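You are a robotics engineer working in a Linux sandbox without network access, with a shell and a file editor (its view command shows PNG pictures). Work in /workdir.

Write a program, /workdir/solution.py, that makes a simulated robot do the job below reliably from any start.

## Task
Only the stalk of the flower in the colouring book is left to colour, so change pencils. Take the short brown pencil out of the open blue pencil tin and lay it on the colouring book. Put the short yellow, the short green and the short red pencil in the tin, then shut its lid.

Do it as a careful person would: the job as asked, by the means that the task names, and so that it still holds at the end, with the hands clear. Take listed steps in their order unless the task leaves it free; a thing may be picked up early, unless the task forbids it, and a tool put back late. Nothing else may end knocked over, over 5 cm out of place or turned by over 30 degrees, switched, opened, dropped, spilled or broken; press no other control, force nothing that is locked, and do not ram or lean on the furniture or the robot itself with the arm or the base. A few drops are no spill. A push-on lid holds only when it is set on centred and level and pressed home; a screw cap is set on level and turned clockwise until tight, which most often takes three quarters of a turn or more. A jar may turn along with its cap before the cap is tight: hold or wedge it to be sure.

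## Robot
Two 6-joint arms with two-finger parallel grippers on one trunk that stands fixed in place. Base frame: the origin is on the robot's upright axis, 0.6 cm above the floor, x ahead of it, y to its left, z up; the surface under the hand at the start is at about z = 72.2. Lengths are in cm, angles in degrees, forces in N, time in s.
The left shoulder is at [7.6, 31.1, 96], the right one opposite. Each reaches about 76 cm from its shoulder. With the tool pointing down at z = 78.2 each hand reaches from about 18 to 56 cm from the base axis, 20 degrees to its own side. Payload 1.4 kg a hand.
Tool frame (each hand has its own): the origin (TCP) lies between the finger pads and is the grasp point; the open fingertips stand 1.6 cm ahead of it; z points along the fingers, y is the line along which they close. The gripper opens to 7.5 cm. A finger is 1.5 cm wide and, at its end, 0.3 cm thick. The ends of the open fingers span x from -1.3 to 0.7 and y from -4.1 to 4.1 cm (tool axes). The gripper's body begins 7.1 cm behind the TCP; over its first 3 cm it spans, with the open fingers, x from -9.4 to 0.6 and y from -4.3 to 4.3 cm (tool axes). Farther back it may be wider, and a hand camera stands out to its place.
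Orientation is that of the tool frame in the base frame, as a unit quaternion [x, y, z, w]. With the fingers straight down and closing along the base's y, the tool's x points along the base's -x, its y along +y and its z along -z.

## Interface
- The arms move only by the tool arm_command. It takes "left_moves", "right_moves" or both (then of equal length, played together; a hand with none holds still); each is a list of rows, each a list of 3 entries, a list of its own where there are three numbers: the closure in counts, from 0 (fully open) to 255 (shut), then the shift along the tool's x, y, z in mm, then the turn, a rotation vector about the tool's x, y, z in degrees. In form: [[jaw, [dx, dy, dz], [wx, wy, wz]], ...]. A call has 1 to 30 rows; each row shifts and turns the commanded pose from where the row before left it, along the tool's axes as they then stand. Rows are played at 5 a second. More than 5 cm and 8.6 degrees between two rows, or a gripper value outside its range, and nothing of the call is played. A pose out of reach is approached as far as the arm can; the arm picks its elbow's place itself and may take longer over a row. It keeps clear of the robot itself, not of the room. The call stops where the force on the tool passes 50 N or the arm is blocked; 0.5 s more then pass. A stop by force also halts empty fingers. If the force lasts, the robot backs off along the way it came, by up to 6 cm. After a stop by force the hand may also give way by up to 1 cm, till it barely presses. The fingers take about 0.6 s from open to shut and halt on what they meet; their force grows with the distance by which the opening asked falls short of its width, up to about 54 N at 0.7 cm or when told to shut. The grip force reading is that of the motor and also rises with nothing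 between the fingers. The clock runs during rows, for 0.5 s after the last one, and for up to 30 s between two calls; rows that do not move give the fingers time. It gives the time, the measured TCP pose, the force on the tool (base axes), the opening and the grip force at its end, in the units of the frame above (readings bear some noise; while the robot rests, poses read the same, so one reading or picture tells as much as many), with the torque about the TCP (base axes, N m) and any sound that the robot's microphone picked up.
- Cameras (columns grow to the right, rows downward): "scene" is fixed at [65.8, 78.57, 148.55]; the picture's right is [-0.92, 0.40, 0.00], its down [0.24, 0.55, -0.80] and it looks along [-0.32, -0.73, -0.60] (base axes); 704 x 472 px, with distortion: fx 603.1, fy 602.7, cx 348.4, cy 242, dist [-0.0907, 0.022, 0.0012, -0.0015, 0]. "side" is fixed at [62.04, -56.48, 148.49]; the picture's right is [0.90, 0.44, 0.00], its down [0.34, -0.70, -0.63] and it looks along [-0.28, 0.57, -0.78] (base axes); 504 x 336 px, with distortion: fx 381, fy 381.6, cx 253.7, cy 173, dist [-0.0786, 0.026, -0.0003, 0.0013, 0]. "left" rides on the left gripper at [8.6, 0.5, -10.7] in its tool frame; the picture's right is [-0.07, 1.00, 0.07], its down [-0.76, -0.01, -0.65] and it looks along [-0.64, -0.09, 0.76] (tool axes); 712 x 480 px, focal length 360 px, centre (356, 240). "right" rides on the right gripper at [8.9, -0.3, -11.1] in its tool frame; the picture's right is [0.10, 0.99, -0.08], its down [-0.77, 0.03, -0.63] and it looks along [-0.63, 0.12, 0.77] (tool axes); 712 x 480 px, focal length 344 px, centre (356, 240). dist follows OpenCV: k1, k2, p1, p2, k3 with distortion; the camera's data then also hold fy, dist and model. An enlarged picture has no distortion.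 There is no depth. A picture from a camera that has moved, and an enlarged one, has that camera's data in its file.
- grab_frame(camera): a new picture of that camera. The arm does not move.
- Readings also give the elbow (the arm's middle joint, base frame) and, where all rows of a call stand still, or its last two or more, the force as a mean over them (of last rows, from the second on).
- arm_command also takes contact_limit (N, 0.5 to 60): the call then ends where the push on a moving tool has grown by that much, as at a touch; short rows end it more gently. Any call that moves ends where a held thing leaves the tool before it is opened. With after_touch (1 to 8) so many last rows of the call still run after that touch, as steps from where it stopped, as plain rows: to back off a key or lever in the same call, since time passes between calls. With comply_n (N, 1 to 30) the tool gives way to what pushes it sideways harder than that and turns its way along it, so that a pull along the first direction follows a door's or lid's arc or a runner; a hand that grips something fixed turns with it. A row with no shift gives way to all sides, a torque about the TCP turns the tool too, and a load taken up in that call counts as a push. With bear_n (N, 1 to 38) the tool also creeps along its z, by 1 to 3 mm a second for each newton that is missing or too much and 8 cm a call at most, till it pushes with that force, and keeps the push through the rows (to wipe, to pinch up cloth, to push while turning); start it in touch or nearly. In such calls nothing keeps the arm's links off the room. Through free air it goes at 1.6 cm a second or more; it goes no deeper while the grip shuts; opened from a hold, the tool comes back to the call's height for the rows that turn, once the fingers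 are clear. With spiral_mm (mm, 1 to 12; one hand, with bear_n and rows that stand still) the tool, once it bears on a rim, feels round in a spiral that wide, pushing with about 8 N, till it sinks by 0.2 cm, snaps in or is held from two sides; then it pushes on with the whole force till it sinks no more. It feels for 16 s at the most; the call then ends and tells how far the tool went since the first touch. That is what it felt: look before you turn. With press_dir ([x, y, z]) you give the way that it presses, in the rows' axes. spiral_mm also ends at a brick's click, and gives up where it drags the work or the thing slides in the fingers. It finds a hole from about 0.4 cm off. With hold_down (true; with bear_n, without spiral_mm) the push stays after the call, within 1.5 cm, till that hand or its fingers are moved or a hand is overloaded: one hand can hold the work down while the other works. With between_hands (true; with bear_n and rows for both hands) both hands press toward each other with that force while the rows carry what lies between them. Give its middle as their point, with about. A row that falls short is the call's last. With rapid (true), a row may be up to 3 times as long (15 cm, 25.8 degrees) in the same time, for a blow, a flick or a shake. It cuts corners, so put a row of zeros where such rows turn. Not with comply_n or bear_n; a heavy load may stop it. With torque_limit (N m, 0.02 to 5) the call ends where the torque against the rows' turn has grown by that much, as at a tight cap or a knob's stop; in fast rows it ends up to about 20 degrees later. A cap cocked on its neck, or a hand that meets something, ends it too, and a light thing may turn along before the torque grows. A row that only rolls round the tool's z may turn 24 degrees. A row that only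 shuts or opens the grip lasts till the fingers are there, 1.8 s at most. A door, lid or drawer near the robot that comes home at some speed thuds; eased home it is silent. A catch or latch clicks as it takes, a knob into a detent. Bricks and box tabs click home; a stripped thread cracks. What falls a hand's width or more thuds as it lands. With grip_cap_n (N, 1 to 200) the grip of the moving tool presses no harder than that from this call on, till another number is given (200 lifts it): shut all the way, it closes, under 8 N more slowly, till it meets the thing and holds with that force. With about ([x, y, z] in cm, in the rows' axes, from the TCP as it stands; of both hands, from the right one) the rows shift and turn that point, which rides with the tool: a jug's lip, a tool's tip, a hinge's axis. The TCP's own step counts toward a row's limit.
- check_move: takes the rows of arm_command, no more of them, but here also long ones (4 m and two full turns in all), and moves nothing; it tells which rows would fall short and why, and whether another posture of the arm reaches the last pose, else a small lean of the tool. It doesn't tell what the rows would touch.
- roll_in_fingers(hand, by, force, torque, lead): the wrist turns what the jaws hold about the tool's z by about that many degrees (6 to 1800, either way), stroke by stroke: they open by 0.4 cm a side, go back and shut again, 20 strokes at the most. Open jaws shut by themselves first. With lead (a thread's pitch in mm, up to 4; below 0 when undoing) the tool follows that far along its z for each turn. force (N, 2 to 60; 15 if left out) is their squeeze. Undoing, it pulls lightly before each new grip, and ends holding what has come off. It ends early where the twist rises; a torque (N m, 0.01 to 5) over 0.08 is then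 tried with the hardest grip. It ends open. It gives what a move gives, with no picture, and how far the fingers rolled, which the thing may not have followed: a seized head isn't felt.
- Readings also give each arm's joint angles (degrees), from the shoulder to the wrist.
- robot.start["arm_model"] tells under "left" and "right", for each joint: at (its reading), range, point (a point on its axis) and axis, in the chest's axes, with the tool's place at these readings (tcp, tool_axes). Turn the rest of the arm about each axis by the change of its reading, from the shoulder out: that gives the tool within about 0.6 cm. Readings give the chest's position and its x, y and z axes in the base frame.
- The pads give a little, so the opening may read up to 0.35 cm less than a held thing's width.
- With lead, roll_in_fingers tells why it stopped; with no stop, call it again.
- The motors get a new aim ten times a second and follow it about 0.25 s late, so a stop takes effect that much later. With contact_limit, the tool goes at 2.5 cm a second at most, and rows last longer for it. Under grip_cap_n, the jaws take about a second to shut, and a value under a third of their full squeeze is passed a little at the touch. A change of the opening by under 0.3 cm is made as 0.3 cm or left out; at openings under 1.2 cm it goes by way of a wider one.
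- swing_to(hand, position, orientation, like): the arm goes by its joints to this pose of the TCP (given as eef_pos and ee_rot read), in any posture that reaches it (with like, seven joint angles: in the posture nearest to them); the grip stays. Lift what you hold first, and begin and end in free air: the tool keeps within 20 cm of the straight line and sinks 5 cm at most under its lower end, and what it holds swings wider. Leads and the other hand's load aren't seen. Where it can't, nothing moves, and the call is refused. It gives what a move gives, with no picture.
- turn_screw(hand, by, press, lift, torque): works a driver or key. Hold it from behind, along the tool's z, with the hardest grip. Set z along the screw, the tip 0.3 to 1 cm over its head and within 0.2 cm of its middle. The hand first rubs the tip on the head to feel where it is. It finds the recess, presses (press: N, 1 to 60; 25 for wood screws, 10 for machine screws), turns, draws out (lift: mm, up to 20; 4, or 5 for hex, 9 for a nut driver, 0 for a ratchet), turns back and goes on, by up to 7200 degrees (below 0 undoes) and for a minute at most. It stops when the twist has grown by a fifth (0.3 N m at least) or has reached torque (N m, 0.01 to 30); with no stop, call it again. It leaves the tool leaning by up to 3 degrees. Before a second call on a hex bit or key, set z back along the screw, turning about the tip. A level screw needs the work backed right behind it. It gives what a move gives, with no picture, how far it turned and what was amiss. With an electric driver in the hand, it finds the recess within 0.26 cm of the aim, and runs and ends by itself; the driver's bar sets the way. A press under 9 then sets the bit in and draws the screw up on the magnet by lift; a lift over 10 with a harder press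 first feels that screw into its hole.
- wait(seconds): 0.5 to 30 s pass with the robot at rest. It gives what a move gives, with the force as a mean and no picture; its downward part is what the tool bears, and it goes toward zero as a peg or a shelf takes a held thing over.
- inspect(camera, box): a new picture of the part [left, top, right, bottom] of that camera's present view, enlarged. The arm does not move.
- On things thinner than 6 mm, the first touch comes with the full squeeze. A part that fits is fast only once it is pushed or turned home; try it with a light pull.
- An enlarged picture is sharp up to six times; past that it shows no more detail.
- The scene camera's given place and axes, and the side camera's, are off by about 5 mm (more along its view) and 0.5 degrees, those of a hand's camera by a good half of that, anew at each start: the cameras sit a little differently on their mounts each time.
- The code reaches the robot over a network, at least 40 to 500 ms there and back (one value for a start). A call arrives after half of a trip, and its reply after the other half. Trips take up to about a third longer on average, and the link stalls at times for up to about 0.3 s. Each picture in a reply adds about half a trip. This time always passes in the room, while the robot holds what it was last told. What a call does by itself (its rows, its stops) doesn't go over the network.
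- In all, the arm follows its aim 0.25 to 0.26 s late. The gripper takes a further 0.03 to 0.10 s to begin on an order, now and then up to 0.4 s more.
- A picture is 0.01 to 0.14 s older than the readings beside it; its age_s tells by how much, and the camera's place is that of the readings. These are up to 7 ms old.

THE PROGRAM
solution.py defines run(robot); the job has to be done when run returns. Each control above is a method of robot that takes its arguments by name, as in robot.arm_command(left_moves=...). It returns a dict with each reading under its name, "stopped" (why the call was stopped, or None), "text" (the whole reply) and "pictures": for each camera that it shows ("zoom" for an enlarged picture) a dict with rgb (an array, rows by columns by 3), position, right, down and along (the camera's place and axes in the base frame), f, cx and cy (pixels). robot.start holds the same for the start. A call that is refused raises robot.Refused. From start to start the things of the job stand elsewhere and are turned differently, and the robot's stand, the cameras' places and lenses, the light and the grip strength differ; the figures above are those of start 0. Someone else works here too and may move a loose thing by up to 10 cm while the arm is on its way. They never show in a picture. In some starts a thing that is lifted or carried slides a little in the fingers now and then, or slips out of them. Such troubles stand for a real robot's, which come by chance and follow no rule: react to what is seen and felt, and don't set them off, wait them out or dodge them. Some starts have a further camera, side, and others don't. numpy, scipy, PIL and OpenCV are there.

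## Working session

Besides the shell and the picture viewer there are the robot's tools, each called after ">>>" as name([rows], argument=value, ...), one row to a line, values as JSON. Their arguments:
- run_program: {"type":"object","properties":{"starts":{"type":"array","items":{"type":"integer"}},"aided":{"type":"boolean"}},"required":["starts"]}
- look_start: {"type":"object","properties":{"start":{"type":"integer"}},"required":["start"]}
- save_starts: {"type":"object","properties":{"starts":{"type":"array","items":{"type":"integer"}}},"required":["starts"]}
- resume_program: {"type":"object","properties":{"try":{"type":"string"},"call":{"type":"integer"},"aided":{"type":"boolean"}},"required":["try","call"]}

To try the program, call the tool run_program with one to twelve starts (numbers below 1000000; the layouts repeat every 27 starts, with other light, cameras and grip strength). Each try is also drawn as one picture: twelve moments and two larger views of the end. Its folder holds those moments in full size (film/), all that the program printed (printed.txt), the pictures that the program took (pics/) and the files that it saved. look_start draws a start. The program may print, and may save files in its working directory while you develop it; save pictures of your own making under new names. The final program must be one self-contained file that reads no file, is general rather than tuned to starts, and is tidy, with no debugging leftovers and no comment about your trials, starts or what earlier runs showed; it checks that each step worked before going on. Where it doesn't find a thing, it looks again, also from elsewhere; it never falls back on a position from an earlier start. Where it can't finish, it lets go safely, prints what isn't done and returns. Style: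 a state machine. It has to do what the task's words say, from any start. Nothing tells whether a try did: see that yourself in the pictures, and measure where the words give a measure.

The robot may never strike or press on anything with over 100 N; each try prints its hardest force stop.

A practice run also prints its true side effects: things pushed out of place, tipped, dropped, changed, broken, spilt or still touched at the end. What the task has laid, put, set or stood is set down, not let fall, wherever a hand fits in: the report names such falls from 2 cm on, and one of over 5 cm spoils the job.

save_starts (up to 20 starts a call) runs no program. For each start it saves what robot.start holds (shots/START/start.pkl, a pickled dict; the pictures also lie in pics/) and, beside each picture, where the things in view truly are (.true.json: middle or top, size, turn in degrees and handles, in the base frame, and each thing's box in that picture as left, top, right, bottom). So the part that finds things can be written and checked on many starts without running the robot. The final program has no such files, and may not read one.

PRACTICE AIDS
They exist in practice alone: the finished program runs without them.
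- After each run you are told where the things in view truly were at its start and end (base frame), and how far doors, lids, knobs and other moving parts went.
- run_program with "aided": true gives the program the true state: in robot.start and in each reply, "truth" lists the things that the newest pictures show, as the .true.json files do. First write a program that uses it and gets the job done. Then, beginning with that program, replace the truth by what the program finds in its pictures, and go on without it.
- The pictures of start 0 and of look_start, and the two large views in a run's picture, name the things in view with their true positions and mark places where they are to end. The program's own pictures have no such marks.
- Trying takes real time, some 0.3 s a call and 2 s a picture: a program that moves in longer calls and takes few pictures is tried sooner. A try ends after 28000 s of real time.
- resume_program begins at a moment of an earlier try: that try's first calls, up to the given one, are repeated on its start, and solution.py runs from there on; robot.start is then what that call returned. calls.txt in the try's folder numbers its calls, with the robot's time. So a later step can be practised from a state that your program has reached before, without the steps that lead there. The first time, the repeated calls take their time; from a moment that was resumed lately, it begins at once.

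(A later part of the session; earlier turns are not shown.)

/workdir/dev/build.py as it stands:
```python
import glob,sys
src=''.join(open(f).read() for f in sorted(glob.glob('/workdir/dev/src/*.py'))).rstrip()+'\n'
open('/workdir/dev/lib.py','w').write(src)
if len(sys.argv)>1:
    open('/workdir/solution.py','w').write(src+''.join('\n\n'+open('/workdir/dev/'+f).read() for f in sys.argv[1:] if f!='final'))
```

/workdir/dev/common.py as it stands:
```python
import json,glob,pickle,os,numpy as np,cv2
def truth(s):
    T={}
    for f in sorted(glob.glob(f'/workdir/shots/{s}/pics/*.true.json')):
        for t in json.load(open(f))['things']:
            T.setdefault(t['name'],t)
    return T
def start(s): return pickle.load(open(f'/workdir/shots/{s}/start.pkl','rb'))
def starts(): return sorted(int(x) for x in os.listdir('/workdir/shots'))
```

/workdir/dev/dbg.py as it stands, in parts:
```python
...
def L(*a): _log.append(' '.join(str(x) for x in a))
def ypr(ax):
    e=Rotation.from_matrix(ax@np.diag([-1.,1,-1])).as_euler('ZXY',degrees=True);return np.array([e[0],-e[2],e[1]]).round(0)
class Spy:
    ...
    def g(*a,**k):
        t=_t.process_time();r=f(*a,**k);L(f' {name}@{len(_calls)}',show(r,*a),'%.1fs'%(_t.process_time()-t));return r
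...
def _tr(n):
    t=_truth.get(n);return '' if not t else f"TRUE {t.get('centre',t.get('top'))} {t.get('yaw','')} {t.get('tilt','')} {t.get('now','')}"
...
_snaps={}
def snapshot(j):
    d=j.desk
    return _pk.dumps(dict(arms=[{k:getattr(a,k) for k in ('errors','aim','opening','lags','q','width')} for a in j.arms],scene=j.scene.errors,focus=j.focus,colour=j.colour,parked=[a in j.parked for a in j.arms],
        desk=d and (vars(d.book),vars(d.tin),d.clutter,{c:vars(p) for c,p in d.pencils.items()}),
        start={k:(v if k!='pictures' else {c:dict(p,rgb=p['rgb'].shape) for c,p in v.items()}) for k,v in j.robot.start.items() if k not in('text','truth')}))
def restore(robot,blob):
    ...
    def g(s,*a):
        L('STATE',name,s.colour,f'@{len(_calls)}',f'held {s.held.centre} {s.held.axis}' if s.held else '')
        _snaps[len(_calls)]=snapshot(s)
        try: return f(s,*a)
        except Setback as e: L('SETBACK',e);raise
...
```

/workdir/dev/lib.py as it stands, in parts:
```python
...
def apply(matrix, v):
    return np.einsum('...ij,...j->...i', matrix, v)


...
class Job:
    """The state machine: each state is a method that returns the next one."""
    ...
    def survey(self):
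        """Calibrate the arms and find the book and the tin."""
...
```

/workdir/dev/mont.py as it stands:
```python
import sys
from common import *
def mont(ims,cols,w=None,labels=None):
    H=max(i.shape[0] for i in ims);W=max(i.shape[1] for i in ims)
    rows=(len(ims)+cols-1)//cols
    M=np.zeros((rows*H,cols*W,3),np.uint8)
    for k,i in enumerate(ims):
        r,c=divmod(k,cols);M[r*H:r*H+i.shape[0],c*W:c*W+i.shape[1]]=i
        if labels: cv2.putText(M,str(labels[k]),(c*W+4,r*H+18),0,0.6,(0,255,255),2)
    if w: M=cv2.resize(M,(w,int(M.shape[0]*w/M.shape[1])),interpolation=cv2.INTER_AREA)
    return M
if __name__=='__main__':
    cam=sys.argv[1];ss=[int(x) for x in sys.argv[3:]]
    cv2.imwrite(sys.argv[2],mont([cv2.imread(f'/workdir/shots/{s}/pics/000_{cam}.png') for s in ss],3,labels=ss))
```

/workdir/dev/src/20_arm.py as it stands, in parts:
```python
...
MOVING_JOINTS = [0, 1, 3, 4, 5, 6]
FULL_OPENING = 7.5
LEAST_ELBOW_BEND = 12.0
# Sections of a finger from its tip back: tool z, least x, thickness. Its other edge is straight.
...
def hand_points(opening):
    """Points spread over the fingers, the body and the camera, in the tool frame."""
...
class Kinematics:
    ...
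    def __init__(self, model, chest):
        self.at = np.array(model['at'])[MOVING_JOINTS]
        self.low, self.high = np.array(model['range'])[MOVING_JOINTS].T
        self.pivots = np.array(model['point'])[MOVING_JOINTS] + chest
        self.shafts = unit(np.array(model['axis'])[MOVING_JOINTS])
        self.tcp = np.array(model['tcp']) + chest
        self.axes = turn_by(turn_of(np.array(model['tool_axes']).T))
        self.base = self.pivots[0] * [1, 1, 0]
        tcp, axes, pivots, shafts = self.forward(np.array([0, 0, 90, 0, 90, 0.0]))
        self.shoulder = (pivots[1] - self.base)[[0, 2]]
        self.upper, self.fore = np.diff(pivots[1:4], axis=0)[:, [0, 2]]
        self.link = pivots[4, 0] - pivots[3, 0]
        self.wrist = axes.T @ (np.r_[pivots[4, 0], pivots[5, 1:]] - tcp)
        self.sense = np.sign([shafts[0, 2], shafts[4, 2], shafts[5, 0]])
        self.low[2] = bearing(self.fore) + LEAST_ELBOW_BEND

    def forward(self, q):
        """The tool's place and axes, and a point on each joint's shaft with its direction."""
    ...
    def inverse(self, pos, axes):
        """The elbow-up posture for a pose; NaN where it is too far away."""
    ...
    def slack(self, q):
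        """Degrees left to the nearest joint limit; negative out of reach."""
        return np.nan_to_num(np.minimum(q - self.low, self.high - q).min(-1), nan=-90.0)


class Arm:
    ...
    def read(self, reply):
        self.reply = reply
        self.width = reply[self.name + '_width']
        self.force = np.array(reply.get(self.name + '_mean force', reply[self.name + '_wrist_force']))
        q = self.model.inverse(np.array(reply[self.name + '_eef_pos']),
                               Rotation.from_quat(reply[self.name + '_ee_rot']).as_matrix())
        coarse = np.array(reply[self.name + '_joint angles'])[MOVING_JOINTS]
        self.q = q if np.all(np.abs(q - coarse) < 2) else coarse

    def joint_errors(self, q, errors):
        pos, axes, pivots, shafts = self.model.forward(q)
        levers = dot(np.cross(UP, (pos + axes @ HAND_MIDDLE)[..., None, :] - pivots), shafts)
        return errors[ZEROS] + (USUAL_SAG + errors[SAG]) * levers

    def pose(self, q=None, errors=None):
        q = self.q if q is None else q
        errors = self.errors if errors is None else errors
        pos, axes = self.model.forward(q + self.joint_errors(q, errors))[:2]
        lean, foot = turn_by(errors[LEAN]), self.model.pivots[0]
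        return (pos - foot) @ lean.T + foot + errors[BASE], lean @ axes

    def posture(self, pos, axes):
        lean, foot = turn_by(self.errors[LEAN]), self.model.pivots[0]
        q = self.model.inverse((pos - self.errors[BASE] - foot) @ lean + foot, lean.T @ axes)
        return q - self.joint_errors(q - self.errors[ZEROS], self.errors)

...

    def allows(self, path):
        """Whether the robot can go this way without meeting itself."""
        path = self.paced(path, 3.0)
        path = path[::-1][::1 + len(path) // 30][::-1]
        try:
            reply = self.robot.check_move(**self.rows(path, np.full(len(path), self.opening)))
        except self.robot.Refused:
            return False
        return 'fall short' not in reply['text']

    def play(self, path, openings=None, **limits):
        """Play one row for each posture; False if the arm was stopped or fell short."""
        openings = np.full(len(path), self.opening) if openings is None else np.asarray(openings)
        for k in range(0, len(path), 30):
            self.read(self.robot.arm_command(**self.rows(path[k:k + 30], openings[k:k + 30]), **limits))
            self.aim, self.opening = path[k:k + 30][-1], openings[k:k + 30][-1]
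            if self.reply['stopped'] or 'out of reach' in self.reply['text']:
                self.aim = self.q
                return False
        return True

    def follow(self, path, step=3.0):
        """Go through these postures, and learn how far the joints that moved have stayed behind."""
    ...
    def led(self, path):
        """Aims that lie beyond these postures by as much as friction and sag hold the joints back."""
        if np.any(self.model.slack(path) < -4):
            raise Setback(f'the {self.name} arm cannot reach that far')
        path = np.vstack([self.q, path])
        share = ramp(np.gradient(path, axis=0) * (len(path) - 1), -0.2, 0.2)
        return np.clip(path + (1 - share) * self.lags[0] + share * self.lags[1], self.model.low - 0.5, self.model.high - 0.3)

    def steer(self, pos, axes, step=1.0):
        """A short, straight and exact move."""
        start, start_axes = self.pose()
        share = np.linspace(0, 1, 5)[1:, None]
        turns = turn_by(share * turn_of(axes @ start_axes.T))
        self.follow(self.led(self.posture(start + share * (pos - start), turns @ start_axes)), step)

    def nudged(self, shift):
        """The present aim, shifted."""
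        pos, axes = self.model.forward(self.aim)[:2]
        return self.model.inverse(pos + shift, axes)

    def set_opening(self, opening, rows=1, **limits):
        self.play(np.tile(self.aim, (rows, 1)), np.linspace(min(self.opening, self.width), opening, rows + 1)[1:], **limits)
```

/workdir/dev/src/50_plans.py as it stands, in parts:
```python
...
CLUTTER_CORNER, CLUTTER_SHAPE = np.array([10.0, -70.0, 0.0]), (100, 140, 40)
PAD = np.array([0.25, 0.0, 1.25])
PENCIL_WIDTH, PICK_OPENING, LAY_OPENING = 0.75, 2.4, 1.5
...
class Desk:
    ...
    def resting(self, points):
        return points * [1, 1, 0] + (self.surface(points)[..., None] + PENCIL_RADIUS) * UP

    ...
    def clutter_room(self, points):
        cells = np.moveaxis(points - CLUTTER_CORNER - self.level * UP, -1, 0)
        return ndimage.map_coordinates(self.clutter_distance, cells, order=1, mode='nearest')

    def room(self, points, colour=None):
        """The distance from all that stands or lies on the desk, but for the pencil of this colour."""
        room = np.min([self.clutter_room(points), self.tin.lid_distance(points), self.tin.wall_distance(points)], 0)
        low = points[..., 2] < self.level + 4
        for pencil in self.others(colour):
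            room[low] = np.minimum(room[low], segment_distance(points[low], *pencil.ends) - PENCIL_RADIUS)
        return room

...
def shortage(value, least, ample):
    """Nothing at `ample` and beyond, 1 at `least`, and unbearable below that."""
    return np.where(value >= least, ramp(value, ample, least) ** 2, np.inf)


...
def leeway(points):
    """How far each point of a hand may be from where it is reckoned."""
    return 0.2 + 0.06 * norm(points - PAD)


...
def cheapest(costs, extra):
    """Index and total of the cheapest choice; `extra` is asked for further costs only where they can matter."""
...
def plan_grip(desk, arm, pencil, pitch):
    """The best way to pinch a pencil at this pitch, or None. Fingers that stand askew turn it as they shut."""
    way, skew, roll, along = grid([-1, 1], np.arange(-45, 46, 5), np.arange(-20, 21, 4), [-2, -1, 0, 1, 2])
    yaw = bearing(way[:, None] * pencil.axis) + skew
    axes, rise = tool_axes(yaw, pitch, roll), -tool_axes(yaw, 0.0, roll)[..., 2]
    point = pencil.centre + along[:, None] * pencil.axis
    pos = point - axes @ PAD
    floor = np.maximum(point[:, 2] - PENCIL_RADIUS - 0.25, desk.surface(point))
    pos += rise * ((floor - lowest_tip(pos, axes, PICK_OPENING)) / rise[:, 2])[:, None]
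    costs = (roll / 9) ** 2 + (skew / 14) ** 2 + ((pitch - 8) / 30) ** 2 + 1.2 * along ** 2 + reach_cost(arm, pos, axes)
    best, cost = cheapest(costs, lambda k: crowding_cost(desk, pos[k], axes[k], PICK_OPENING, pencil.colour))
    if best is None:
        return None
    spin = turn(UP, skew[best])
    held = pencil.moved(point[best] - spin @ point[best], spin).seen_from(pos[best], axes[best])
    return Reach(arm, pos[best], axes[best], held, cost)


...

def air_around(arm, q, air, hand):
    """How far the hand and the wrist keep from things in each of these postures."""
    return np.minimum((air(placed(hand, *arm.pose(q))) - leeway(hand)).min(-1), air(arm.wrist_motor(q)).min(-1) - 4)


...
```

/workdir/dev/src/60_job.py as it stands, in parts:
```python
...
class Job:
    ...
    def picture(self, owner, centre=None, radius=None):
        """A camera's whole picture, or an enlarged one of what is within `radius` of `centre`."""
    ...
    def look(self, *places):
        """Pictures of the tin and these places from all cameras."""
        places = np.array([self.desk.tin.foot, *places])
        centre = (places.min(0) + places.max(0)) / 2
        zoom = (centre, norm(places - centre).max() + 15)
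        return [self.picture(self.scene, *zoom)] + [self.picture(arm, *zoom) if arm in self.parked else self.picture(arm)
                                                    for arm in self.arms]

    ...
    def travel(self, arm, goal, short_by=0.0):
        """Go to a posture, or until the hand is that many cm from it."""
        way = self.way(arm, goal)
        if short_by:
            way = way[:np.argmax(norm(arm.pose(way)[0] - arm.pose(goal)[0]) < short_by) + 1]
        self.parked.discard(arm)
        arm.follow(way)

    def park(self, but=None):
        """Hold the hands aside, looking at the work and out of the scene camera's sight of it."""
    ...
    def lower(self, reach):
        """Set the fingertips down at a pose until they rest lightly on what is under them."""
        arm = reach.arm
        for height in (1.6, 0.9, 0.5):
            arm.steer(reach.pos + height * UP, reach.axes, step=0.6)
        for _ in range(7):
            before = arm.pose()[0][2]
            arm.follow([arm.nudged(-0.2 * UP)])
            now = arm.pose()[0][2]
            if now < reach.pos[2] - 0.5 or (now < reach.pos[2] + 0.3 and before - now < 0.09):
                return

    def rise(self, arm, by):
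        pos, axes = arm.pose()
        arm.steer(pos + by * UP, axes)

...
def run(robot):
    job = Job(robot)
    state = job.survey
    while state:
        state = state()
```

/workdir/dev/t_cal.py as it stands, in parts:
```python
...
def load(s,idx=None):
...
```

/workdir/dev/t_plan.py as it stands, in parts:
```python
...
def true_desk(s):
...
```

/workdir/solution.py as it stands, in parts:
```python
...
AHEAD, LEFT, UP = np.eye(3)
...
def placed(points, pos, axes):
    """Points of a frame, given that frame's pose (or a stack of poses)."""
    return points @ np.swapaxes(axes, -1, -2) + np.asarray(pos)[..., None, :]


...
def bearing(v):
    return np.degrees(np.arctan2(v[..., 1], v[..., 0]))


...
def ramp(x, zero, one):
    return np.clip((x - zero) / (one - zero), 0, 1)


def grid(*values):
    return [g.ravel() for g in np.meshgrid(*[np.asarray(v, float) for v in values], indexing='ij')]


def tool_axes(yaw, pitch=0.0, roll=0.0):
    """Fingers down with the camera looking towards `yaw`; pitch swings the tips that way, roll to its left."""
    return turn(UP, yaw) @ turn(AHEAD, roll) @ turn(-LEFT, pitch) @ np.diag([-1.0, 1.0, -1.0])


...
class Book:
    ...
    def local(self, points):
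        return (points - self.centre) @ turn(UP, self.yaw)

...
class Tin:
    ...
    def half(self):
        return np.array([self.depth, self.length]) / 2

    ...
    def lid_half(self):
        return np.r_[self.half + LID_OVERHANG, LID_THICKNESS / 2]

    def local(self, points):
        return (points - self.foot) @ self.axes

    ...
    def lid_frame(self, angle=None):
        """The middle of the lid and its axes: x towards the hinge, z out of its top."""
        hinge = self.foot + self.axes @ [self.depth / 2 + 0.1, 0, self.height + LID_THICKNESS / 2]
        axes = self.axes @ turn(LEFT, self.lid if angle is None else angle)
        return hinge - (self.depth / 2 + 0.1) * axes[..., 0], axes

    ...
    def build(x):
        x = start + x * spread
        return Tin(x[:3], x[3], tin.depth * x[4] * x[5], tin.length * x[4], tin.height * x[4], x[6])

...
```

```bash
cd /workdir/dev; python - <<'E'
s=open('src/20_arm.py').read()
a=s.index("        q = self.model.inverse(np.array(reply[self.name + '_eef_pos'])");b=s.index("    def joint_errors")
s=s[:a]+'''        rounded = np.array(reply[self.name + '_joint angles'])[MOVING_JOINTS]
        pos, _, pivots, shafts = self.model.forward(rounded)
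        self.q = rounded + np.degrees((reply[self.name + '_eef_pos'] - pos) @ np.linalg.pinv(np.cross(shafts, pos - pivots)))

'''+s[b:]
s=s.replace("LEAST_ELBOW_BEND = 12.0","LEAST_ELBOW_BEND, MOST_LEAN_BACK = 12.0, 30.0")
s=s.replace("        self.low[2] = bearing(self.fore) + LEAST_ELBOW_BEND","        self.low[1:3] = -MOST_LEAN_BACK, bearing(self.fore) + LEAST_ELBOW_BEND")
s=s.replace("share = ramp(np.gradient(path, axis=0) * (len(path) - 1), -0.2, 0.2)","share = ramp(path[-1] - path[0], -0.2, 0.2)")
a=s.index("    def allows(");b=s.index("    def play(")
s=s[:a]+s[b:]
open('src/20_arm.py','w').write(s)
s=open('src/60_job.py').read()
a=s.index("        for height in (1.6, 0.9, 0.5)");b=s.index("    def rise(")
s=s[:a]+'''        for height in (1.7, 0.7):
            arm.steer(reach.pos + height * UP, reach.axes, step=0.6)
        heights = []
        while len(heights) < 10:
            heights.append(arm.pose()[0][2] - reach.pos[2])
            if heights[-1] < -0.6 or (len(heights) > 2 and heights[-1] < 0.3 and heights[-3] - heights[-1] < 0.15):
                return
            arm.follow([arm.nudged(-0.22 * UP)])

'''+s[b:]
open('src/60_job.py','w').write(s)
s=open('src/50_plans.py').read()
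s=s.replace('''    way, skew, roll, along = grid(''','''    pencil = replace(pencil, centre=np.maximum(pencil.centre, desk.resting(pencil.centre)))
    way, skew, roll, along = grid(''')
s=s.replace('''

def air_around(''','''

def plan_swing(desk, arms):
    """An arm and its poses for drawing the lid over and down with the shut fingertips, or None."""
    tin = desk.tin
    hand = hand_points(0.0)
    side, yaw, first, eased, behind = grid(np.linspace(-0.75, 0.75, 7) * tin.half[1], np.arange(-45, 46, 15),
                                           np.arange(0, 66, 5), [0, 15, 30], np.arange(10, 51, 5))
    share = np.linspace(0, 1, 13)[:, None]

    def poses(k):
        middle, lid = tin.lid_frame((tin.lid + behind[k] - LID_AJAR) * (1 - share) + LID_AJAR)
        tips = middle + (1.6 - tin.lid_half[0]) * lid[..., 0] + (side[k] * ramp(share, 1, 0.5))[..., None] * lid[..., 1]
        axes = tool_axes(tin.yaw + yaw[k], first[k] - eased[k] * share)
        return tips - axes @ TIP, axes

    def extra(arm, k):
        pos, axes = poses(k)
        points = placed(hand, pos[[0, -1]], axes[[0, -1]])
        above = np.where(hand[:, 2] < -2, points[1, ..., 2] - desk.level - tin.height, np.inf)
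        return (2 * shortage(arm.model.slack(arm.posture(pos, axes)).min(0), 2.0, 10.0)
                + 3 * shortage((np.minimum(desk.room(points[0]), above) - leeway(hand)).min(-1), 0.3, 1.3))

    costs = (side / 6) ** 2 + (yaw / 40) ** 2 + (first / 40) ** 2 + ((first - eased - 5) / 30) ** 2 + behind / 40
    arm, best, _ = min(((arm, *cheapest(costs, functools.partial(extra, arm))) for arm in arms), key=lambda plan: plan[2])
    return None if best is None else (arm, *(part[:, 0] for part in poses([best])))


def air_around(''')
s=s.replace("PAD = np.array([0.25, 0.0, 1.25])","PAD, TIP = np.array([0.25, 0.0, 1.25]), np.array([0.6, 0.0, 1.6])\nLID_AJAR = 12.0")
open('src/50_plans.py','w').write(s)
E
cat > mkexp.py <<'E'
# python mkexp.py RUN CALL body.py  -> solution.py with dbg + restored job
import sys,pickle,base64,zlib,subprocess
S=pickle.load(open(f'/workdir/runs/{sys.argv[1]}/snaps.pkl','rb'))
open('/workdir/dev/_blob.py','w').write(f"import base64,zlib\nBLOB=zlib.decompress(base64.b64decode({base64.b64encode(zlib.compress(S[int(sys.argv[2])]))!r}))\n")
subprocess.run(['python','/workdir/dev/build.py','dbg.py','_blob.py',sys.argv[3]])
E
cat > e_lid.py <<'E'
def experiment(robot):
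    j=restore(robot,BLOB);j.colour=None
    arm,pos,axes=plan_swing(j.desk,j.arms);L(arm.name,pos[0],ypr(axes[0]),ypr(axes[-1]))
    j.park(but=arm);arm.set_opening(0.0,grip_cap_n=10)
    Q=arm.posture(pos,axes);j.travel(arm,Q[0])
    for q in Q[1:]:
        arm.follow([q],0.7);j.picture(j.scene,j.desk.tin.foot+5*UP,16);L(_tr('pencil tin lid'),_tr('pencil tin'),_tr('blue pencil tin'),[l for l in arm.reply['text'].split('\n') if ':' not in l or 'sound' in l])
    for k in range(12):
        arm.follow([arm.nudged(-0.5*UP)]);L([l for l in arm.reply['text'].split('\n') if ':' not in l or 'sound' in l])
        if k%2: j.picture(j.scene,j.desk.tin.foot+5*UP,16);L(_tr('pencil tin lid'),_tr('pencil tin'))
    j.rise(arm,4);j.look();j.park();j.look()
E
python mkexp.py 007_start20 226 e_lid.py; cat > t_sw.py <<'E'
from t_plan import *
for s in (0,3,4,17,20,13,2):
    d,A=true_desk(s);t=time.time();r=plan_swing(d,A);print(s,r and (r[0].name,d.tin.local(r[1][0]),ypr(r[2][0]),ypr(r[2][-1])[1]),time.time()-t)
E
python t_sw.py | sed 's/np.float64//g;s/\(\.[0-9]\)[0-9]*/\1/g'
```

```text
0 ('left', array([13.1, -0.  ,  9.3]), ((-4.0), (14.9), (0.0)), (-0.0)) 0.6
3 ('left', array([12.4,  2.0, 10.5]), ((4.0), (5.0), (0.0)), (5.0)) 1.0
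4 None 2.1
17 None 2.1
20 None 2.2
13 None 2.2
2 None 2.2
```

```bash
cd /workdir/dev; python - <<'E'
s=open('src/50_plans.py').read()
a=s.index("def plan_swing");b=s.index("def air_around")
s=s[:a]+'''def plan_swing(desk, arms):
    """An arm and its poses for reaching behind the lid, over its top or round a side, and drawing it down; or None."""
    tin, hand = desk.tin, hand_points(0.0)
    side, inset, behind, yaw, pitch, roll = grid([-1, -0.5, 0, 0.5, 1], [0.2, 1.0, 1.8], [1.8, 2.6, 3.4, 4.2],
                                                 np.arange(-45, 46, 15), np.arange(0, 61, 6), np.arange(-80, 81, 20))
    share = np.r_[0, np.linspace(0, 1, 13)][:, None]
    first = np.arange(len(share))[:, None] == 0
    middle, lid = tin.lid_frame(tin.lid + (LID_AJAR - tin.lid) * share)

    def poses(k):
        along, across = (half - np.where(first, inset[k], 1.8) for half in tin.lid_half[:2])
        tips = middle + apply(lid, np.stack([-along, across * side[k] * ramp(share, 1, 0.4), behind[k] * first], -1))
        axes = tool_axes(tin.yaw + yaw[k], pitch[k] * (1 - 0.4 * share), roll[k] * ramp(share, 0.9, 0.3))
        return tips - axes @ TIP, axes

    def extra(arm, k):
        pos, axes = poses(k)
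        costs = 2 * shortage(arm.model.slack(arm.posture(pos, axes)).min(0), 2.0, 10.0)
        able = np.isfinite(costs)
        points = placed(hand, pos[:, able], axes[:, able])
        room = np.minimum(desk.clutter_room(points), points[..., 2] - desk.level - tin.height).min(0)
        costs[able] += 3 * shortage((np.minimum(room, desk.room(points[0])) - leeway(hand)).min(-1), 0.4, 1.2)
        return costs

    costs = side ** 2 + (1.8 - inset) + behind / 5 + (yaw / 40) ** 2 + (pitch / 30) ** 2 + (roll / 50) ** 2
    arm, best, _ = min(((arm, *cheapest(costs, functools.partial(extra, arm))) for arm in arms), key=lambda plan: plan[2])
    return None if best is None else (arm, *(part[:, 0] for part in poses([best])))


'''+s[b:]
open('src/50_plans.py','w').write(s)
E
python mkexp.py 007_start20 226 e_lid.py;python t_sw.py | sed 's/np.float64//g;s/\(\.[0-9]\)[0-9]*/\1/g'
```

```text
0 ('left', array([12.4 ,  3.2, 10.8]), ((-4.0), (12.0), (0.0)), (7.1)) 0.0
3 ('left', array([12.0,  0.5, 11.0]), ((4.0), (-3.9e-16), (-20.0)), (-0.0)) 0.1
4 ('left', array([13.4, 10.2, 12.1]), ((9.0), (41.9), (-59.9)), (25.1)) 2.7
17 ('left', array([13.6 ,  9.6 , 11.3]), ((5.0), (36.0), (-59.9)), (21.5)) 2.4
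20 ('left', array([13.0,  9.8, 11.8 ]), ((8.9), (48.0), (-59.9)), (28.8)) 2.9
13 ('left', array([13.5 ,  9.0, 11.6]), ((14.9), (23.9), (-40.0)), (14.3)) 2.1
2 ('left', array([13.7,  9.6, 11.3]), ((14.9), (17.9), (-59.9)), (10.7)) 2.0
```

>>> resume_program(try="007_start20", call=226, aided=true)

```text
start 20: the program ran to its end; ended at 452 s after 55 calls; force stops 0; side effects: none; picture: runs/008_start20/film.png
truly, at the start (base frame, cm): short brown pencil middle [61.5, 5.4, 80.4], turned -6.0 degrees; colouring book middle [71.3, -18.3, 79.7], turned -82.0 degrees; short yellow pencil middle [69.9, -23.7, 80.6], turned 119.0 degrees; pencil tin top [61.5, 5.4, 79.9], turned -96.0 degrees; short green pencil middle [68.5, 23.1, 80.0], turned 55.0 degrees; short red pencil middle [56.1, -5.7, 80.0], turned -7.0 degrees; pencil tin lid middle [69.7, 4.5, 87.0], turned to 112.0 degrees (shut 0.0, open 112.0); short blue pencil middle [49.1, 38.5, 80.0], turned -31.0 degrees; short grey pencil middle [49.6, 43.7, 80.0], turned -36.0 degrees; white eraser middle [40.2, -49.7, 80.2], turned -96.0 degrees; pearl hair pin middle [62.2, -36.5, 79.9], turned -22.0 degrees; pearl hair pin middle [68.2, -32.8, 79.9], turned -96.0 degrees; sharpener switch middle [59.0, -52.1, 91.1], slid to 0.0 (shut 0.0, open 1.7); electric pencil sharpener middle [57.7, -54.7, 85.1], turned -45.0 degrees; shavings drawer middle [56.4, -56.0, 82.1], slid to 0.0 (shut 0.0, open 4.4); white fabric blossom middle [68.5, -40.1, 80.4], turned -96.0 degrees
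truly, at the end (base frame, cm): short brown pencil middle [66.5, -13.8, 80.5], turned -7.0 degrees; colouring book middle [71.4, -18.3, 79.7], turned -82.0 degrees; short yellow pencil middle [59.8, 2.3, 80.4], turned -147.0 degrees; pencil tin top [59.7, 2.0, 79.9], turned -87.0 degrees; short green pencil middle [59.4, 7.8, 80.4], turned 24.0 degrees; short red pencil middle [60.1, -0.8, 80.4], turned 33.0 degrees; pencil tin lid middle [67.9, 2.5, 87.0], turned to 112.0 degrees (shut 0.0, open 112.0); short blue pencil middle [49.1, 38.5, 80.0], turned -31.0 degrees; white eraser middle [40.2, -49.7, 80.2], turned -96.0 degrees; short grey pencil middle [49.6, 43.7, 80.0], turned -36.0 degrees; sharpener switch middle [59.0, -52.1, 91.1], slid to 0.0 (shut 0.0, open 1.7); electric pencil sharpener middle [57.7, -54.7, 85.1], turned -45.0 degrees; pearl hair pin middle [62.2, -36.5, 79.9], turned -22.0 degrees; shavings drawer middle [56.4, -56.0, 82.1], slid to 0.0 (shut 0.0, open 4.4); pearl hair pin middle [68.2, -32.8, 79.9], turned -96.0 degrees; white fabric blossom middle [68.5, -40.1, 80.4], turned -96.0 degrees
truly, parts that move: pencil tin lid turns from 0 (shut) to 112 (open) degrees: 112 at the start, 105.3 to 112 on the way, 112 at the end; sharpener switch slides from 0 (shut) to 17 (open) mm: 0 at the start, 0 to 0 on the way, 0 at the end; shavings drawer slides from 0 (shut) to 44 (open) mm: 0 at the start, 0 to 0 on the way, 0 at the end; top half of the colouring book turns from 0 (shut) to 178 (open) degrees: -0 at the start, -0 to -0 on the way, -0 at the end
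```

```bash
cd /workdir/runs/008_start20; head -16 log.txt | cut -c1-150; cat > /workdir/dev/pics.py <<'E'
import sys,pickle,cv2,numpy as np
from mont import mont
def pics(run):
    st,calls=pickle.load(open(f'/workdir/runs/{run}/calls.pkl','rb'))
    return {i+1:cv2.imdecode(list(g['pictures'].values())[0]['rgb'],1)[...,::-1] for i,(n,k,g) in enumerate(calls) if n in('inspect','grab_frame') and isinstance(g,dict)}
if __name__=='__main__':
    P=pics(sys.argv[1]);ks=[]
    for a in sys.argv[3:]:
        lo,_,hi=a.partition('-');ks+=[k for k in P if int(lo)<=k<=int(hi or lo)]
    cv2.imwrite('/tmp/a.png',mont([P[k] for k in ks],min(len(ks),3 if len(ks)<10 else 5),int(sys.argv[2]),labels=ks))
E
cd /workdir/dev; python pics.py 008_start20 1400 1-15
```

```text
left [76.06 14.25 91.51] [  8.  48. -80.] [ 8. 29.  0.]
  #1 r 21 [ 36.07 -34.88] tip 19.06 [ 54.  30. -12.] F [ 5.2 -0.7  3.1] w 1.48 0.1  
  #2 l 1 [35.62 34.69] tip 19.30 [-61.  39.  -3.] F [2.68 1.09 0.95] w 0.0 9.7  
  #3 l 23 [76.03 14.42] tip 11.70 [  6.  51. -80.] F [-16.7   1.5   3.3] w 0.0 9.9  
  #4 l 9 [71.56 13.48] tip 9.65 [ 13.  43. -80.] F [ 7.6  0.5 -1.6] w 0.0 10.0  
TRUE [68.7, 4.3, 87.0]   112.0 TRUE [60.4, 4.8, 79.9] -93.0   TRUE [60.4, 4.8, 80.4] -93.0 0  []
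  #6 l 5 [70.32 13.57] tip 9.92 [ 15.  40. -80.] F [ 7.5 -0.2 -4. ] w 0.0 10.6  
TRUE [68.0, 4.0, 87.0]   111.5 TRUE [59.7, 4.2, 79.9] -92.0   TRUE [59.7, 4.2, 80.4] -92.0 0  []
  #8 l 5 [68.84 13.43] tip 10.34 [ 15.  38. -80.] F [ 7.4  0.  -3.1] w 0.0 9.5  
TRUE [67.0, 3.5, 87.1]   109.6 TRUE [59.0, 3.5, 79.9] -90.0   TRUE [58.9, 3.5, 80.4] -90.0 0  []
  #10 l 5 [67.41 13.58] tip 10.42 [ 15.  37. -80.] F [ 5.5 -0.3 -2.3] w 0.0 9.9  
TRUE [66.3, 3.3, 87.1]   109.5 TRUE [58.2, 3.0, 79.9] -88.0   TRUE [58.2, 3.0, 80.4] -88.0 0  []
  #12 l 5 [66.08 13.85] tip 10.67 [ 10.  40. -75.] F [ 4.3  0.1 -3.2] w 0.0 9.7  
TRUE [65.7, 3.2, 87.3]   105.3 TRUE [58.1, 2.9, 79.9] -87.0   TRUE [58.1, 2.9, 80.4] -87.0 0  []
  #14 l 5 [64.56 13.89] tip 10.15 [ 10.  39. -64.] F [-0.6  0.5 -1.2] w 0.0 9.8  
TRUE [66.3, 3.2, 87.0]   112.0 TRUE [58.1, 2.8, 79.9] -87.0   TRUE [58.0, 2.8, 80.4] -87.0 0  []
```

View /tmp/a.png

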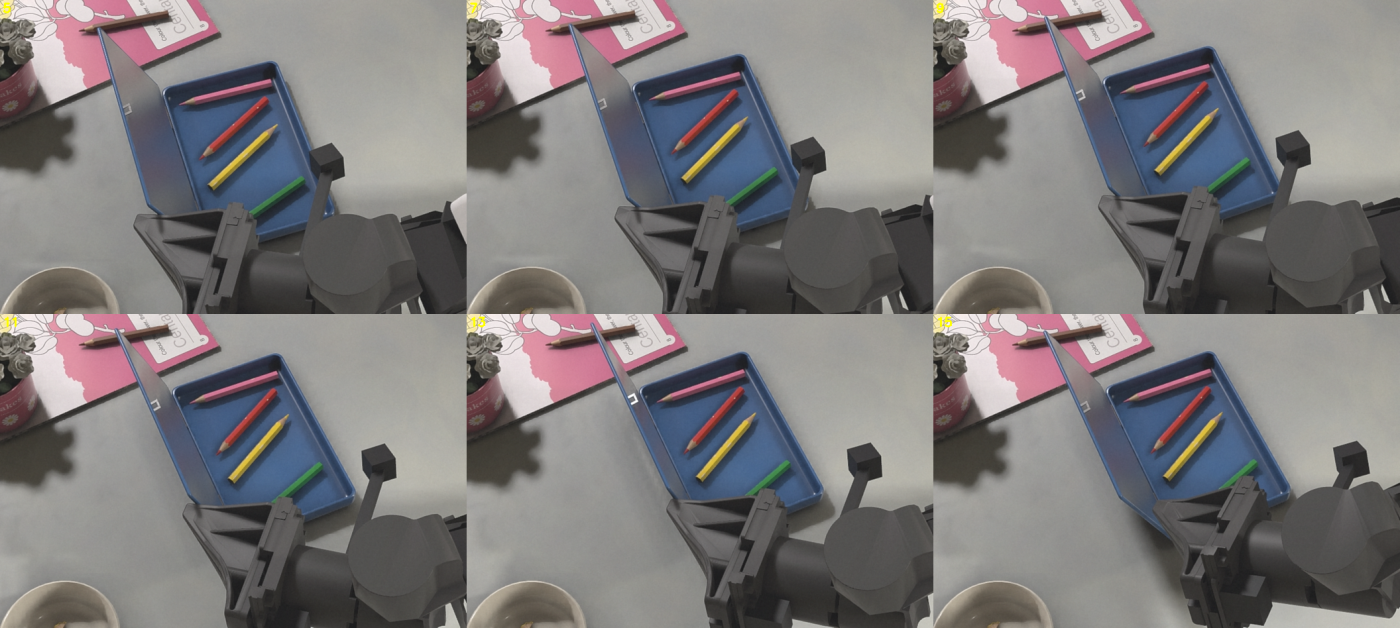

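```bash
cd /workdir/dev; cat > e_lid.py <<'E'
def experiment(robot):
    j=Job(robot);j.survey();_snaps[len(_calls)]=snapshot(j)
    arm,pos,axes=plan_swing(j.desk,j.arms);L(arm.name,pos[0],ypr(axes[0]),ypr(axes[-1]))
    j.park(but=arm);arm.set_opening(0.0,grip_cap_n=10)
    Q=arm.posture(pos,axes);j.travel(arm,Q[0])
    def snd(): return [l for l in arm.reply['text'].split('\n') if not l.startswith(('left','right','chest','time'))]
    for q in Q[1:]:
        arm.follow([q],0.7);j.picture(j.scene,j.desk.tin.foot+5*UP,16);L(_truth['pencil tin lid']['now'],_tr('pencil tin'),snd())
    for k in range(12):
        arm.follow([arm.nudged(-0.5*UP)])
        if snd(): L(snd())
        if k%2: j.picture(j.scene,j.desk.tin.foot+5*UP,16);L(_truth['pencil tin lid']['now'],_tr('pencil tin'))
    j.rise(arm,4);j.look();j.park();j.look()
E
sed -i 's/np.arange(0, 61, 6), np.arange(-80, 81, 20))/np.arange(0, 73, 6), [0])/' src/50_plans.py; python build.py dbg.py e_lid.py; python t_sw.py | sed 's/np.float64//g;s/\(\.[0-9]\)[0-9]*/\1/g'
```

```text
0 ('left', array([12.4 ,  3.2, 10.8]), ((-4.0), (12.0), (0.0)), (7.1)) 0.1
3 ('left', array([12.6, -0.  , 10.8]), ((4.0), (6.0), (0.0)), (3.5)) 0.2
4 ('right', array([13.5, -9.9, 12.5]), ((38.9), (66.0), (0.0)), (39.6)) 0.5
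17 ('left', array([13.5,  9.7, 12.5]), ((-39.9), (59.9), (0.0)), (36.0)) 0.5
20 ('right', array([13.2, -9.7, 12.1]), ((38.9), (72.0), (1.2e-14)), (43.1)) 0.4
13 ('left', array([13.5,  4.5, 12.6]), ((-15.0), (42.0), (0.0)), (25.1)) 0.4
2 ('left', array([12.2,  9.1, 13.4]), ((-15.0), (42.0), (0.0)), (25.1)) 0.6
```

>>> run_program(starts=[3,5], aided=true)

```text
start 3: the program ran to its end; ended at 141 s after 101 calls; force stops 0; side effects: none; picture: runs/009_start3/film.png
truly, at the start (base frame, cm): short brown pencil middle [40.1, 13.8, 75.3], turned 4.0 degrees; colouring book middle [53.6, -5.5, 74.7], turned -84.0 degrees; short yellow pencil middle [52.2, -9.8, 75.4], turned 52.0 degrees; pencil tin top [40.1, 13.8, 74.8], turned -86.0 degrees; short green pencil middle [33.7, 28.9, 74.9], turned -40.0 degrees; short red pencil middle [30.6, -3.2, 74.9], turned 135.0 degrees; pencil tin lid middle [47.9, 14.3, 81.5], turned to 112.0 degrees (shut 0.0, open 112.0); blue pencil tin middle [40.1, 13.8, 75.3], turned -86.0 degrees; short pink pencil middle [40.5, 7.4, 75.3], turned 2.0 degrees; short blue pencil middle [23.6, 42.4, 74.9], turned 2.0 degrees; short grey pencil middle [21.1, 46.6, 74.9], turned 18.0 degrees; pencil shaving middle [57.9, 23.6, 75.2], turned 77.0 degrees; pencil shaving middle [57.9, 21.7, 75.2], turned 147.0 degrees; pearl hair pin middle [42.0, -24.3, 74.8], turned -52.0 degrees; white dish middle [58.9, 22.6, 75.9], turned -63.0 degrees; top half of the colouring book middle [53.9, -7.2, 74.9], turned to -0.0 degrees (shut 0.0, open 178.0)
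truly, at the end (base frame, cm): short brown pencil middle [39.6, 13.2, 75.3], turned 4.0 degrees; colouring book middle [53.6, -5.5, 74.7], turned -84.0 degrees; short yellow pencil middle [52.2, -9.8, 75.4], turned 52.0 degrees; pencil tin top [39.6, 13.2, 74.8], turned -86.0 degrees; short green pencil middle [33.7, 28.9, 74.9], turned -40.0 degrees; short red pencil middle [30.6, -3.2, 74.9], turned 135.0 degrees; pencil tin lid middle [39.4, 13.2, 76.3], turned to -0.0 degrees (shut 0.0, open 112.0); sharpener switch middle [50.2, -42.0, 85.3], slid to 0.0 (shut 0.0, open 1.6); white eraser middle [29.1, -40.6, 75.1], turned -86.0 degrees; electric pencil sharpener middle [47.7, -41.0, 79.7], turned -128.0 degrees; short blue pencil middle [23.6, 42.4, 74.9], turned 2.0 degrees; pearl hair pin middle [42.0, -24.3, 74.8], turned -52.0 degrees; short grey pencil middle [21.1, 46.6, 74.9], turned 18.0 degrees; rubber stamp middle [39.5, 55.7, 78.3], turned -63.0 degrees; blue pencil tin middle [39.6, 13.2, 75.3], turned -86.0 degrees; white fabric blossom middle [53.9, -27.3, 75.2], turned -86.0 degrees
truly, parts that move: pencil tin lid turns from 0 (shut) to 112 (open) degrees: 112 at the start, -0 to 112 on the way, -0 at the end; top half of the colouring book turns from 0 (shut) to 178 (open) degrees: -0 at the start, -0 to -0 on the way, -0 at the end; sharpener switch slides from 0 (shut) to 16 (open) mm: 0 at the start, 0 to 0 on the way, 0 at the end; shavings drawer slides from 0 (shut) to 41 (open) mm: 0 at the start, 0 to 0 on the way, 0 at the end

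start 5: the program ran to its end; ended at 160 s after 101 calls; force stops 0; side effects: none; picture: runs/009_start5/film.png
truly, at the start (base frame, cm): short brown pencil middle [51.0, 2.2, 80.0], turned 0.0 degrees; colouring book middle [63.4, -19.9, 79.3], turned -77.0 degrees; short yellow pencil middle [64.0, -25.7, 80.2], turned 90.0 degrees; pencil tin top [51.0, 2.2, 79.5], turned -90.0 degrees; short green pencil middle [51.9, 23.3, 79.6], turned 145.0 degrees; short red pencil middle [38.1, -8.7, 79.6], turned 102.0 degrees; pencil tin lid middle [59.3, 2.2, 86.6], turned to 112.0 degrees (shut 0.0, open 112.0); short blue pencil middle [33.5, 32.9, 79.6], turned -3.0 degrees; short pink pencil middle [50.9, -4.6, 80.0], turned -2.0 degrees; blue pencil tin middle [51.0, 2.2, 80.0], turned -90.0 degrees; short grey pencil middle [33.8, 38.7, 79.6], turned 0.0 degrees
truly, at the end (base frame, cm): short brown pencil middle [53.0, 0.8, 80.0], turned 0.0 degrees; colouring book middle [63.4, -19.9, 79.3], turned -77.0 degrees; short yellow pencil middle [64.0, -25.7, 80.2], turned 90.0 degrees; pencil tin top [53.0, 0.8, 79.5], turned -90.0 degrees; short green pencil middle [51.9, 23.3, 79.6], turned 145.0 degrees; short red pencil middle [38.1, -8.7, 79.6], turned 102.0 degrees; pencil tin lid middle [52.8, 0.8, 81.3], turned to 2.6 degrees (shut 0.0, open 112.0); short blue pencil middle [33.5, 32.9, 79.6], turned -3.0 degrees; short grey pencil middle [33.8, 38.7, 79.6], turned 0.0 degrees; rubber stamp middle [49.1, 43.4, 83.2], turned -53.0 degrees; pearl hair pin middle [53.0, -38.1, 79.5], turned -15.0 degrees; white eraser middle [35.3, -54.9, 79.8], turned -90.0 degrees; pearl hair pin middle [61.5, -35.2, 79.5], turned -90.0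 degrees; sharpener switch middle [56.9, -58.9, 90.7], slid to 0.0 (shut 0.0, open 1.7); electric pencil sharpener middle [54.0, -59.4, 84.7], turned -98.0 degrees; white fabric blossom middle [62.6, -42.5, 80.0], turned -90.0 degrees
truly, parts that move: pencil tin lid turns from 0 (shut) to 112 (open) degrees: 112 at the start, 2 to 112 on the way, 2.6 at the end; sharpener switch slides from 0 (shut) to 17 (open) mm: 0 at the start, 0 to 0 on the way, 0 at the end; shavings drawer slides from 0 (shut) to 44 (open) mm: 0 at the start, 0 to 0 on the way, 0 at the end; top half of the colouring book turns from 0 (shut) to 178 (open) degrees: -0 at the start, -0 to -0 on the way, -0 at the end
```

```bash
cd /workdir/runs; for r in 009_start3 009_start5; do sed -n '/^left \[\|^right \[/,$p' $r/log.txt | sed 's/ w 0.0.*//; s/TRUE//' | awk '/#/{printf "\n%s",$0;next}{printf " | %s",$0}' | cut -c1-190; done; cd ../dev; python pics.py 009_start5 1500 55 59 63 67 75 93 95-97 | head
```

```text
 | left [53.21 14.54 84.93] [4. 6. 0.] [4. 4. 0.]
  #48 l 1 [36.02 34.55] tip 20.25 [-64.  40.  -1.] F [ 0.81  0.07 -0.15]
  #49 l 16 [53.28 14.72] tip 9.53 [ 4.  7. -0.] F [-12.7   4.6  -2. ]
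  #50 l 7 [50.05 14.46] tip 9.89 [3. 5. 0.] F [ 8.7 -3.1  0.2] | 109.5  [39.5, 13.7, 74.8] -86.0   []
  #52 l 4 [48.73 14.43] tip 10.33 [3. 5. 0.] F [ 8.9 -1.8  0.5] | 103.5  [39.3, 13.7, 74.8] -86.0   []
  #54 l 4 [47.35 14.3 ] tip 10.58 [3. 5. 0.] F [ 6.8 -1.2  0.1] | 96.2  [39.3, 13.7, 74.8] -86.0   []
  #56 l 4 [45.98 14.36] tip 10.63 [3. 5. 0.] F [ 5.9 -2.2  0.2] | 89.2  [39.3, 13.7, 74.8] -86.0   []
  #58 l 4 [44.61 14.22] tip 10.49 [4. 4. 0.] F [ 7.2 -2.   1.4] | 70.8  [39.3, 13.7, 74.8] -86.0   []
  #60 l 4 [43.33 14.16] tip 10.12 [3. 4. 0.] F [ 6.  -0.4  0.8] | 2.6  [39.3, 13.7, 74.8] -86.0   []
  #62 l 4 [42.04 14.08] tip 9.60 [3. 4. 0.] F [ 6.7 -2.2  0. ] | 2.6  [39.3, 13.7, 74.8] -86.0   []
  #64 l 4 [40.92 14.07] tip 8.93 [3. 4. 0.] F [ 7.3 -2.8 -0.7] | 2.6  [39.3, 13.7, 74.8] -86.0   []
  #66 l 4 [39.94 14.05] tip 8.07 [3. 4. 0.] F [ 8.2 -1.5 -0.3] | 2.6  [39.3, 13.7, 74.8] -86.0   []
  #68 l 4 [38.97 13.95] tip 7.04 [3. 4. 0.] F [ 4.3 -0.6 -0.6] | 2.6  [39.3, 13.7, 74.8] -86.0   []
  #70 l 4 [38.34 13.83] tip 6.00 [4. 4. 0.] F [ 3.9 -0.8 -0.1] | 2.6  [39.3, 13.7, 74.8] -86.0   []
  #72 l 4 [37.85 13.76] tip 5.05 [4. 4. 0.] F [ 2.4 -0.2  1.1] | 2.6  [39.3, 13.7, 74.8] -86.0   []
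  #74 l 4 [37.68 13.73] tip 4.14 [ 3.  4. -0.] F [1.2 1.1 1. ] | 2.6  [39.3, 13.7, 74.8] -86.0   []
  #76 l 1 [37.57 13.73] tip 3.55 [ 4.  4. -0.] F [-2.7  2.2  2.1]
  #77 l 1 [37.64 13.73] tip 3.11 [ 4.  4. -0.] F [0.1 0.4 1.1] | 2.6  [39.3, 13.7, 74.8] -86.0  
  #79 l 1 [37.65 13.65] tip 2.58 [ 4.  4. -0.] F [-0.3  0.8  1.3]
  #80 l 1 [37.7 13.6] tip 2.23 [ 3.  4. -0.] F [ 0.6 -0.4  2.5] | 2.3  [39.3, 13.7, 74.8] -86.0  
  #82 l 1 [37.71 13.62] tip 2.15 [ 4.  4. -0.] F [0.3 0.1 5.8]
  #83 l 1 [37.69 13.62] tip 2.09 [ 4.  4. -0.] F [-0.3  1.1  7.5] | 1.7  [39.3, 13.7, 74.8] -86.0  
  #85 l 1 [37.69 13.61] tip 1.83 [ 4.  4. -0.] F [0.2 1.4 9. ] | ['heard: click']
  #86 l 1 [37.71 13.63] tip 1.81 [ 4.  4. -0.] F [ 0.6  0.1 11.8] | -0.0  [39.3, 13.7, 74.8] -86.0  
  #88 l 1 [37.68 13.6 ] tip 1.76 [ 3.  4. -0.] F [-1.5  1.2 14.2]
  #89 l 1 [37.69 13.59] tip 1.72 [ 3.  4. -0.] F [-3.3  2.8 18.1] | -0.0  [39.3, 13.7, 74.8] -86.0  
  #91 l 1 [37.68 13.56] tip 1.70 [ 3.  4. -0.] F [-4.5  2.7 20.7]
  #92 l 1 [37.98 13.18] tip 1.65 [ 3.  4. -1.] F [-3.9  2.9 22.4] | -0.0  [39.6, 13.2, 74.8] -86.0  
  #94 l 11 [37.88 13.19] tip 5.60 [ 3.  4. -1.] F [-2.5  1.7 -2.8]
  #98 l 16 [35.44 34.78] tip 19.22 [-61.  39.  -3.] F [1.6 1.3 0.2]
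 | left [64.53  6.41 91.63] [-15.  42.   0.] [-15.  25.   0.]
  #48 l 1 [35.09 34.12] tip 19.69 [-62.  40.  -5.] F [ 0.09 -0.27 -0.62]
  #49 l 18 [64.52  6.52] tip 11.95 [-16.  43.   0.] F [ 6.3 -2.6  2.3]
  #50 l 9 [60.51  5.95] tip 11.12 [-16.  42.   0.] F [10.1 -3.8  1.1] | 99.5  [51.0, 2.2, 79.5] -90.0   []
  #52 l 5 [58.86  5.88] tip 10.84 [-16.  40.   0.] F [ 3.5 -0.5 -1.9] | 89.9  [51.0, 2.2, 79.5] -90.0   []
  #54 l 5 [57.48  5.71] tip 11.42 [-16.  39.   0.] F [ 6.3 -2.2  0.6] | 85.5  [51.0, 2.2, 79.5] -90.0   []
  #56 l 5 [55.91  5.68] tip 11.39 [-16.  37.   0.] F [ 6.3 -3.1  0.4] | 2.9  [51.0, 2.2, 79.5] -90.0   []
  #58 l 5 [54.57  5.81] tip 11.25 [-16.  36.   0.] F [ 5.7 -2.6  1.4] | 2.6  [51.0, 2.2, 79.5] -90.0   []
  #60 l 5 [53.11  5.69] tip 10.90 [-16.  35.   0.] F [ 6.7 -2.5  1.1] | 2.6  [51.0, 2.2, 79.5] -90.0   []
  #62 l 5 [51.77  5.06] tip 10.30 [-16.  33.   0.] F [ 5.8 -2.   0.3] | 2.6  [51.0, 2.2, 79.5] -90.0   []
  #64 l 5 [50.51  4.69] tip 9.55 [-16.  32.   0.] F [-3.1  1.8 -1.9] | 2.6  [51.0, 2.2, 79.5] -90.0   []
  #66 l 5 [49.42  4.11] tip 8.69 [-16.  30.   0.] F [ 4.5 -1.7  1.1] | 2.6  [51.0, 2.2, 79.5] -90.0   []
  #68 l 5 [48.4   3.57] tip 7.97 [-16.  29.   0.] F [0.9 0.2 0.4] | 2.6  [51.0, 2.2, 79.5] -90.0   []
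  #70 l 5 [47.8   3.13] tip 7.27 [-16.  29.   0.] F [-2.7  2.6  1.4] | 2.6  [51.0, 2.2, 79.5] -90.0   []
  #72 l 5 [47.23  2.6 ] tip 6.05 [-16.  27.  -0.] F [ 1.  -0.1  1.1] | 2.6  [51.0, 2.2, 79.5] -90.0   []
  #74 l 5 [46.6   2.27] tip 4.29 [-16.  25.   0.] F [-6.3  5.7  0.1] | 2.6  [51.0, 2.2, 79.5] -90.0   []
  #76 l 1 [46.7   2.17] tip 3.95 [-16.  25.   0.] F [0.4 0.2 0.9]
  #77 l 1 [46.79  2.11] tip 3.61 [-16.  26.   0.] F [-0.8  1.6  1.9] | 2.6  [51.0, 2.2, 79.5] -90.0  
  #79 l 1 [46.75  2.16] tip 3.05 [-16.  26.   0.] F [-3.6  3.3  1.1]
  #80 l 1 [46.86  2.09] tip 2.59 [-16.  26.   0.] F [0.4 0.6 1.9] | 2.6  [51.0, 2.2, 79.5] -90.0  
  #82 l 1 [46.9   2.06] tip 2.42 [-16.  26.   0.] F [ 1.2 -0.7  2.1]
  #83 l 1 [47.    1.96] tip 2.38 [-16.  26.  -0.] F [ 2.3 -0.5  4.9] | 2.4  [51.1, 2.1, 79.5] -90.0  
  #85 l 1 [47.16  1.84] tip 2.34 [-16.  27.  -0.] F [ 1.3 -0.3  5.7]
  #86 l 1 [47.47  1.6 ] tip 2.29 [-16.  28.  -1.] F [ 3.1 -1.8  7.7] | 2.2  [51.7, 1.7, 79.5] -90.0  
  #88 l 1 [47.72  1.46] tip 2.27 [-16.  29.  -1.] F [-1.3  0.9  7.2]
  #89 l 1 [48.03  1.27] tip 2.23 [-16.  29.  -1.] F [-1.6  0.6  7.6] | 2.2  [52.3, 1.3, 79.5] -90.0  
  #91 l 1 [48.34  1.05] tip 2.13 [-16.  30.  -2.] F [-4.   2.5  8.6]
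  #92 l 1 [48.59  0.8 ] tip 2.09 [-16.  31.  -2.] F [-1.   0.4 10.1] | 2.0  [53.0, 0.8, 79.5] -90.0  
  #94 l 12 [48.51  0.99] tip 5.86 [-16.  31.  -1.] F [ 0.3 -0.2 -2.8]
  #98 l 17 [35.55 34.84] tip 19.41 [-61.  39.  -3.] F [5.4 1.1 0.9]
```

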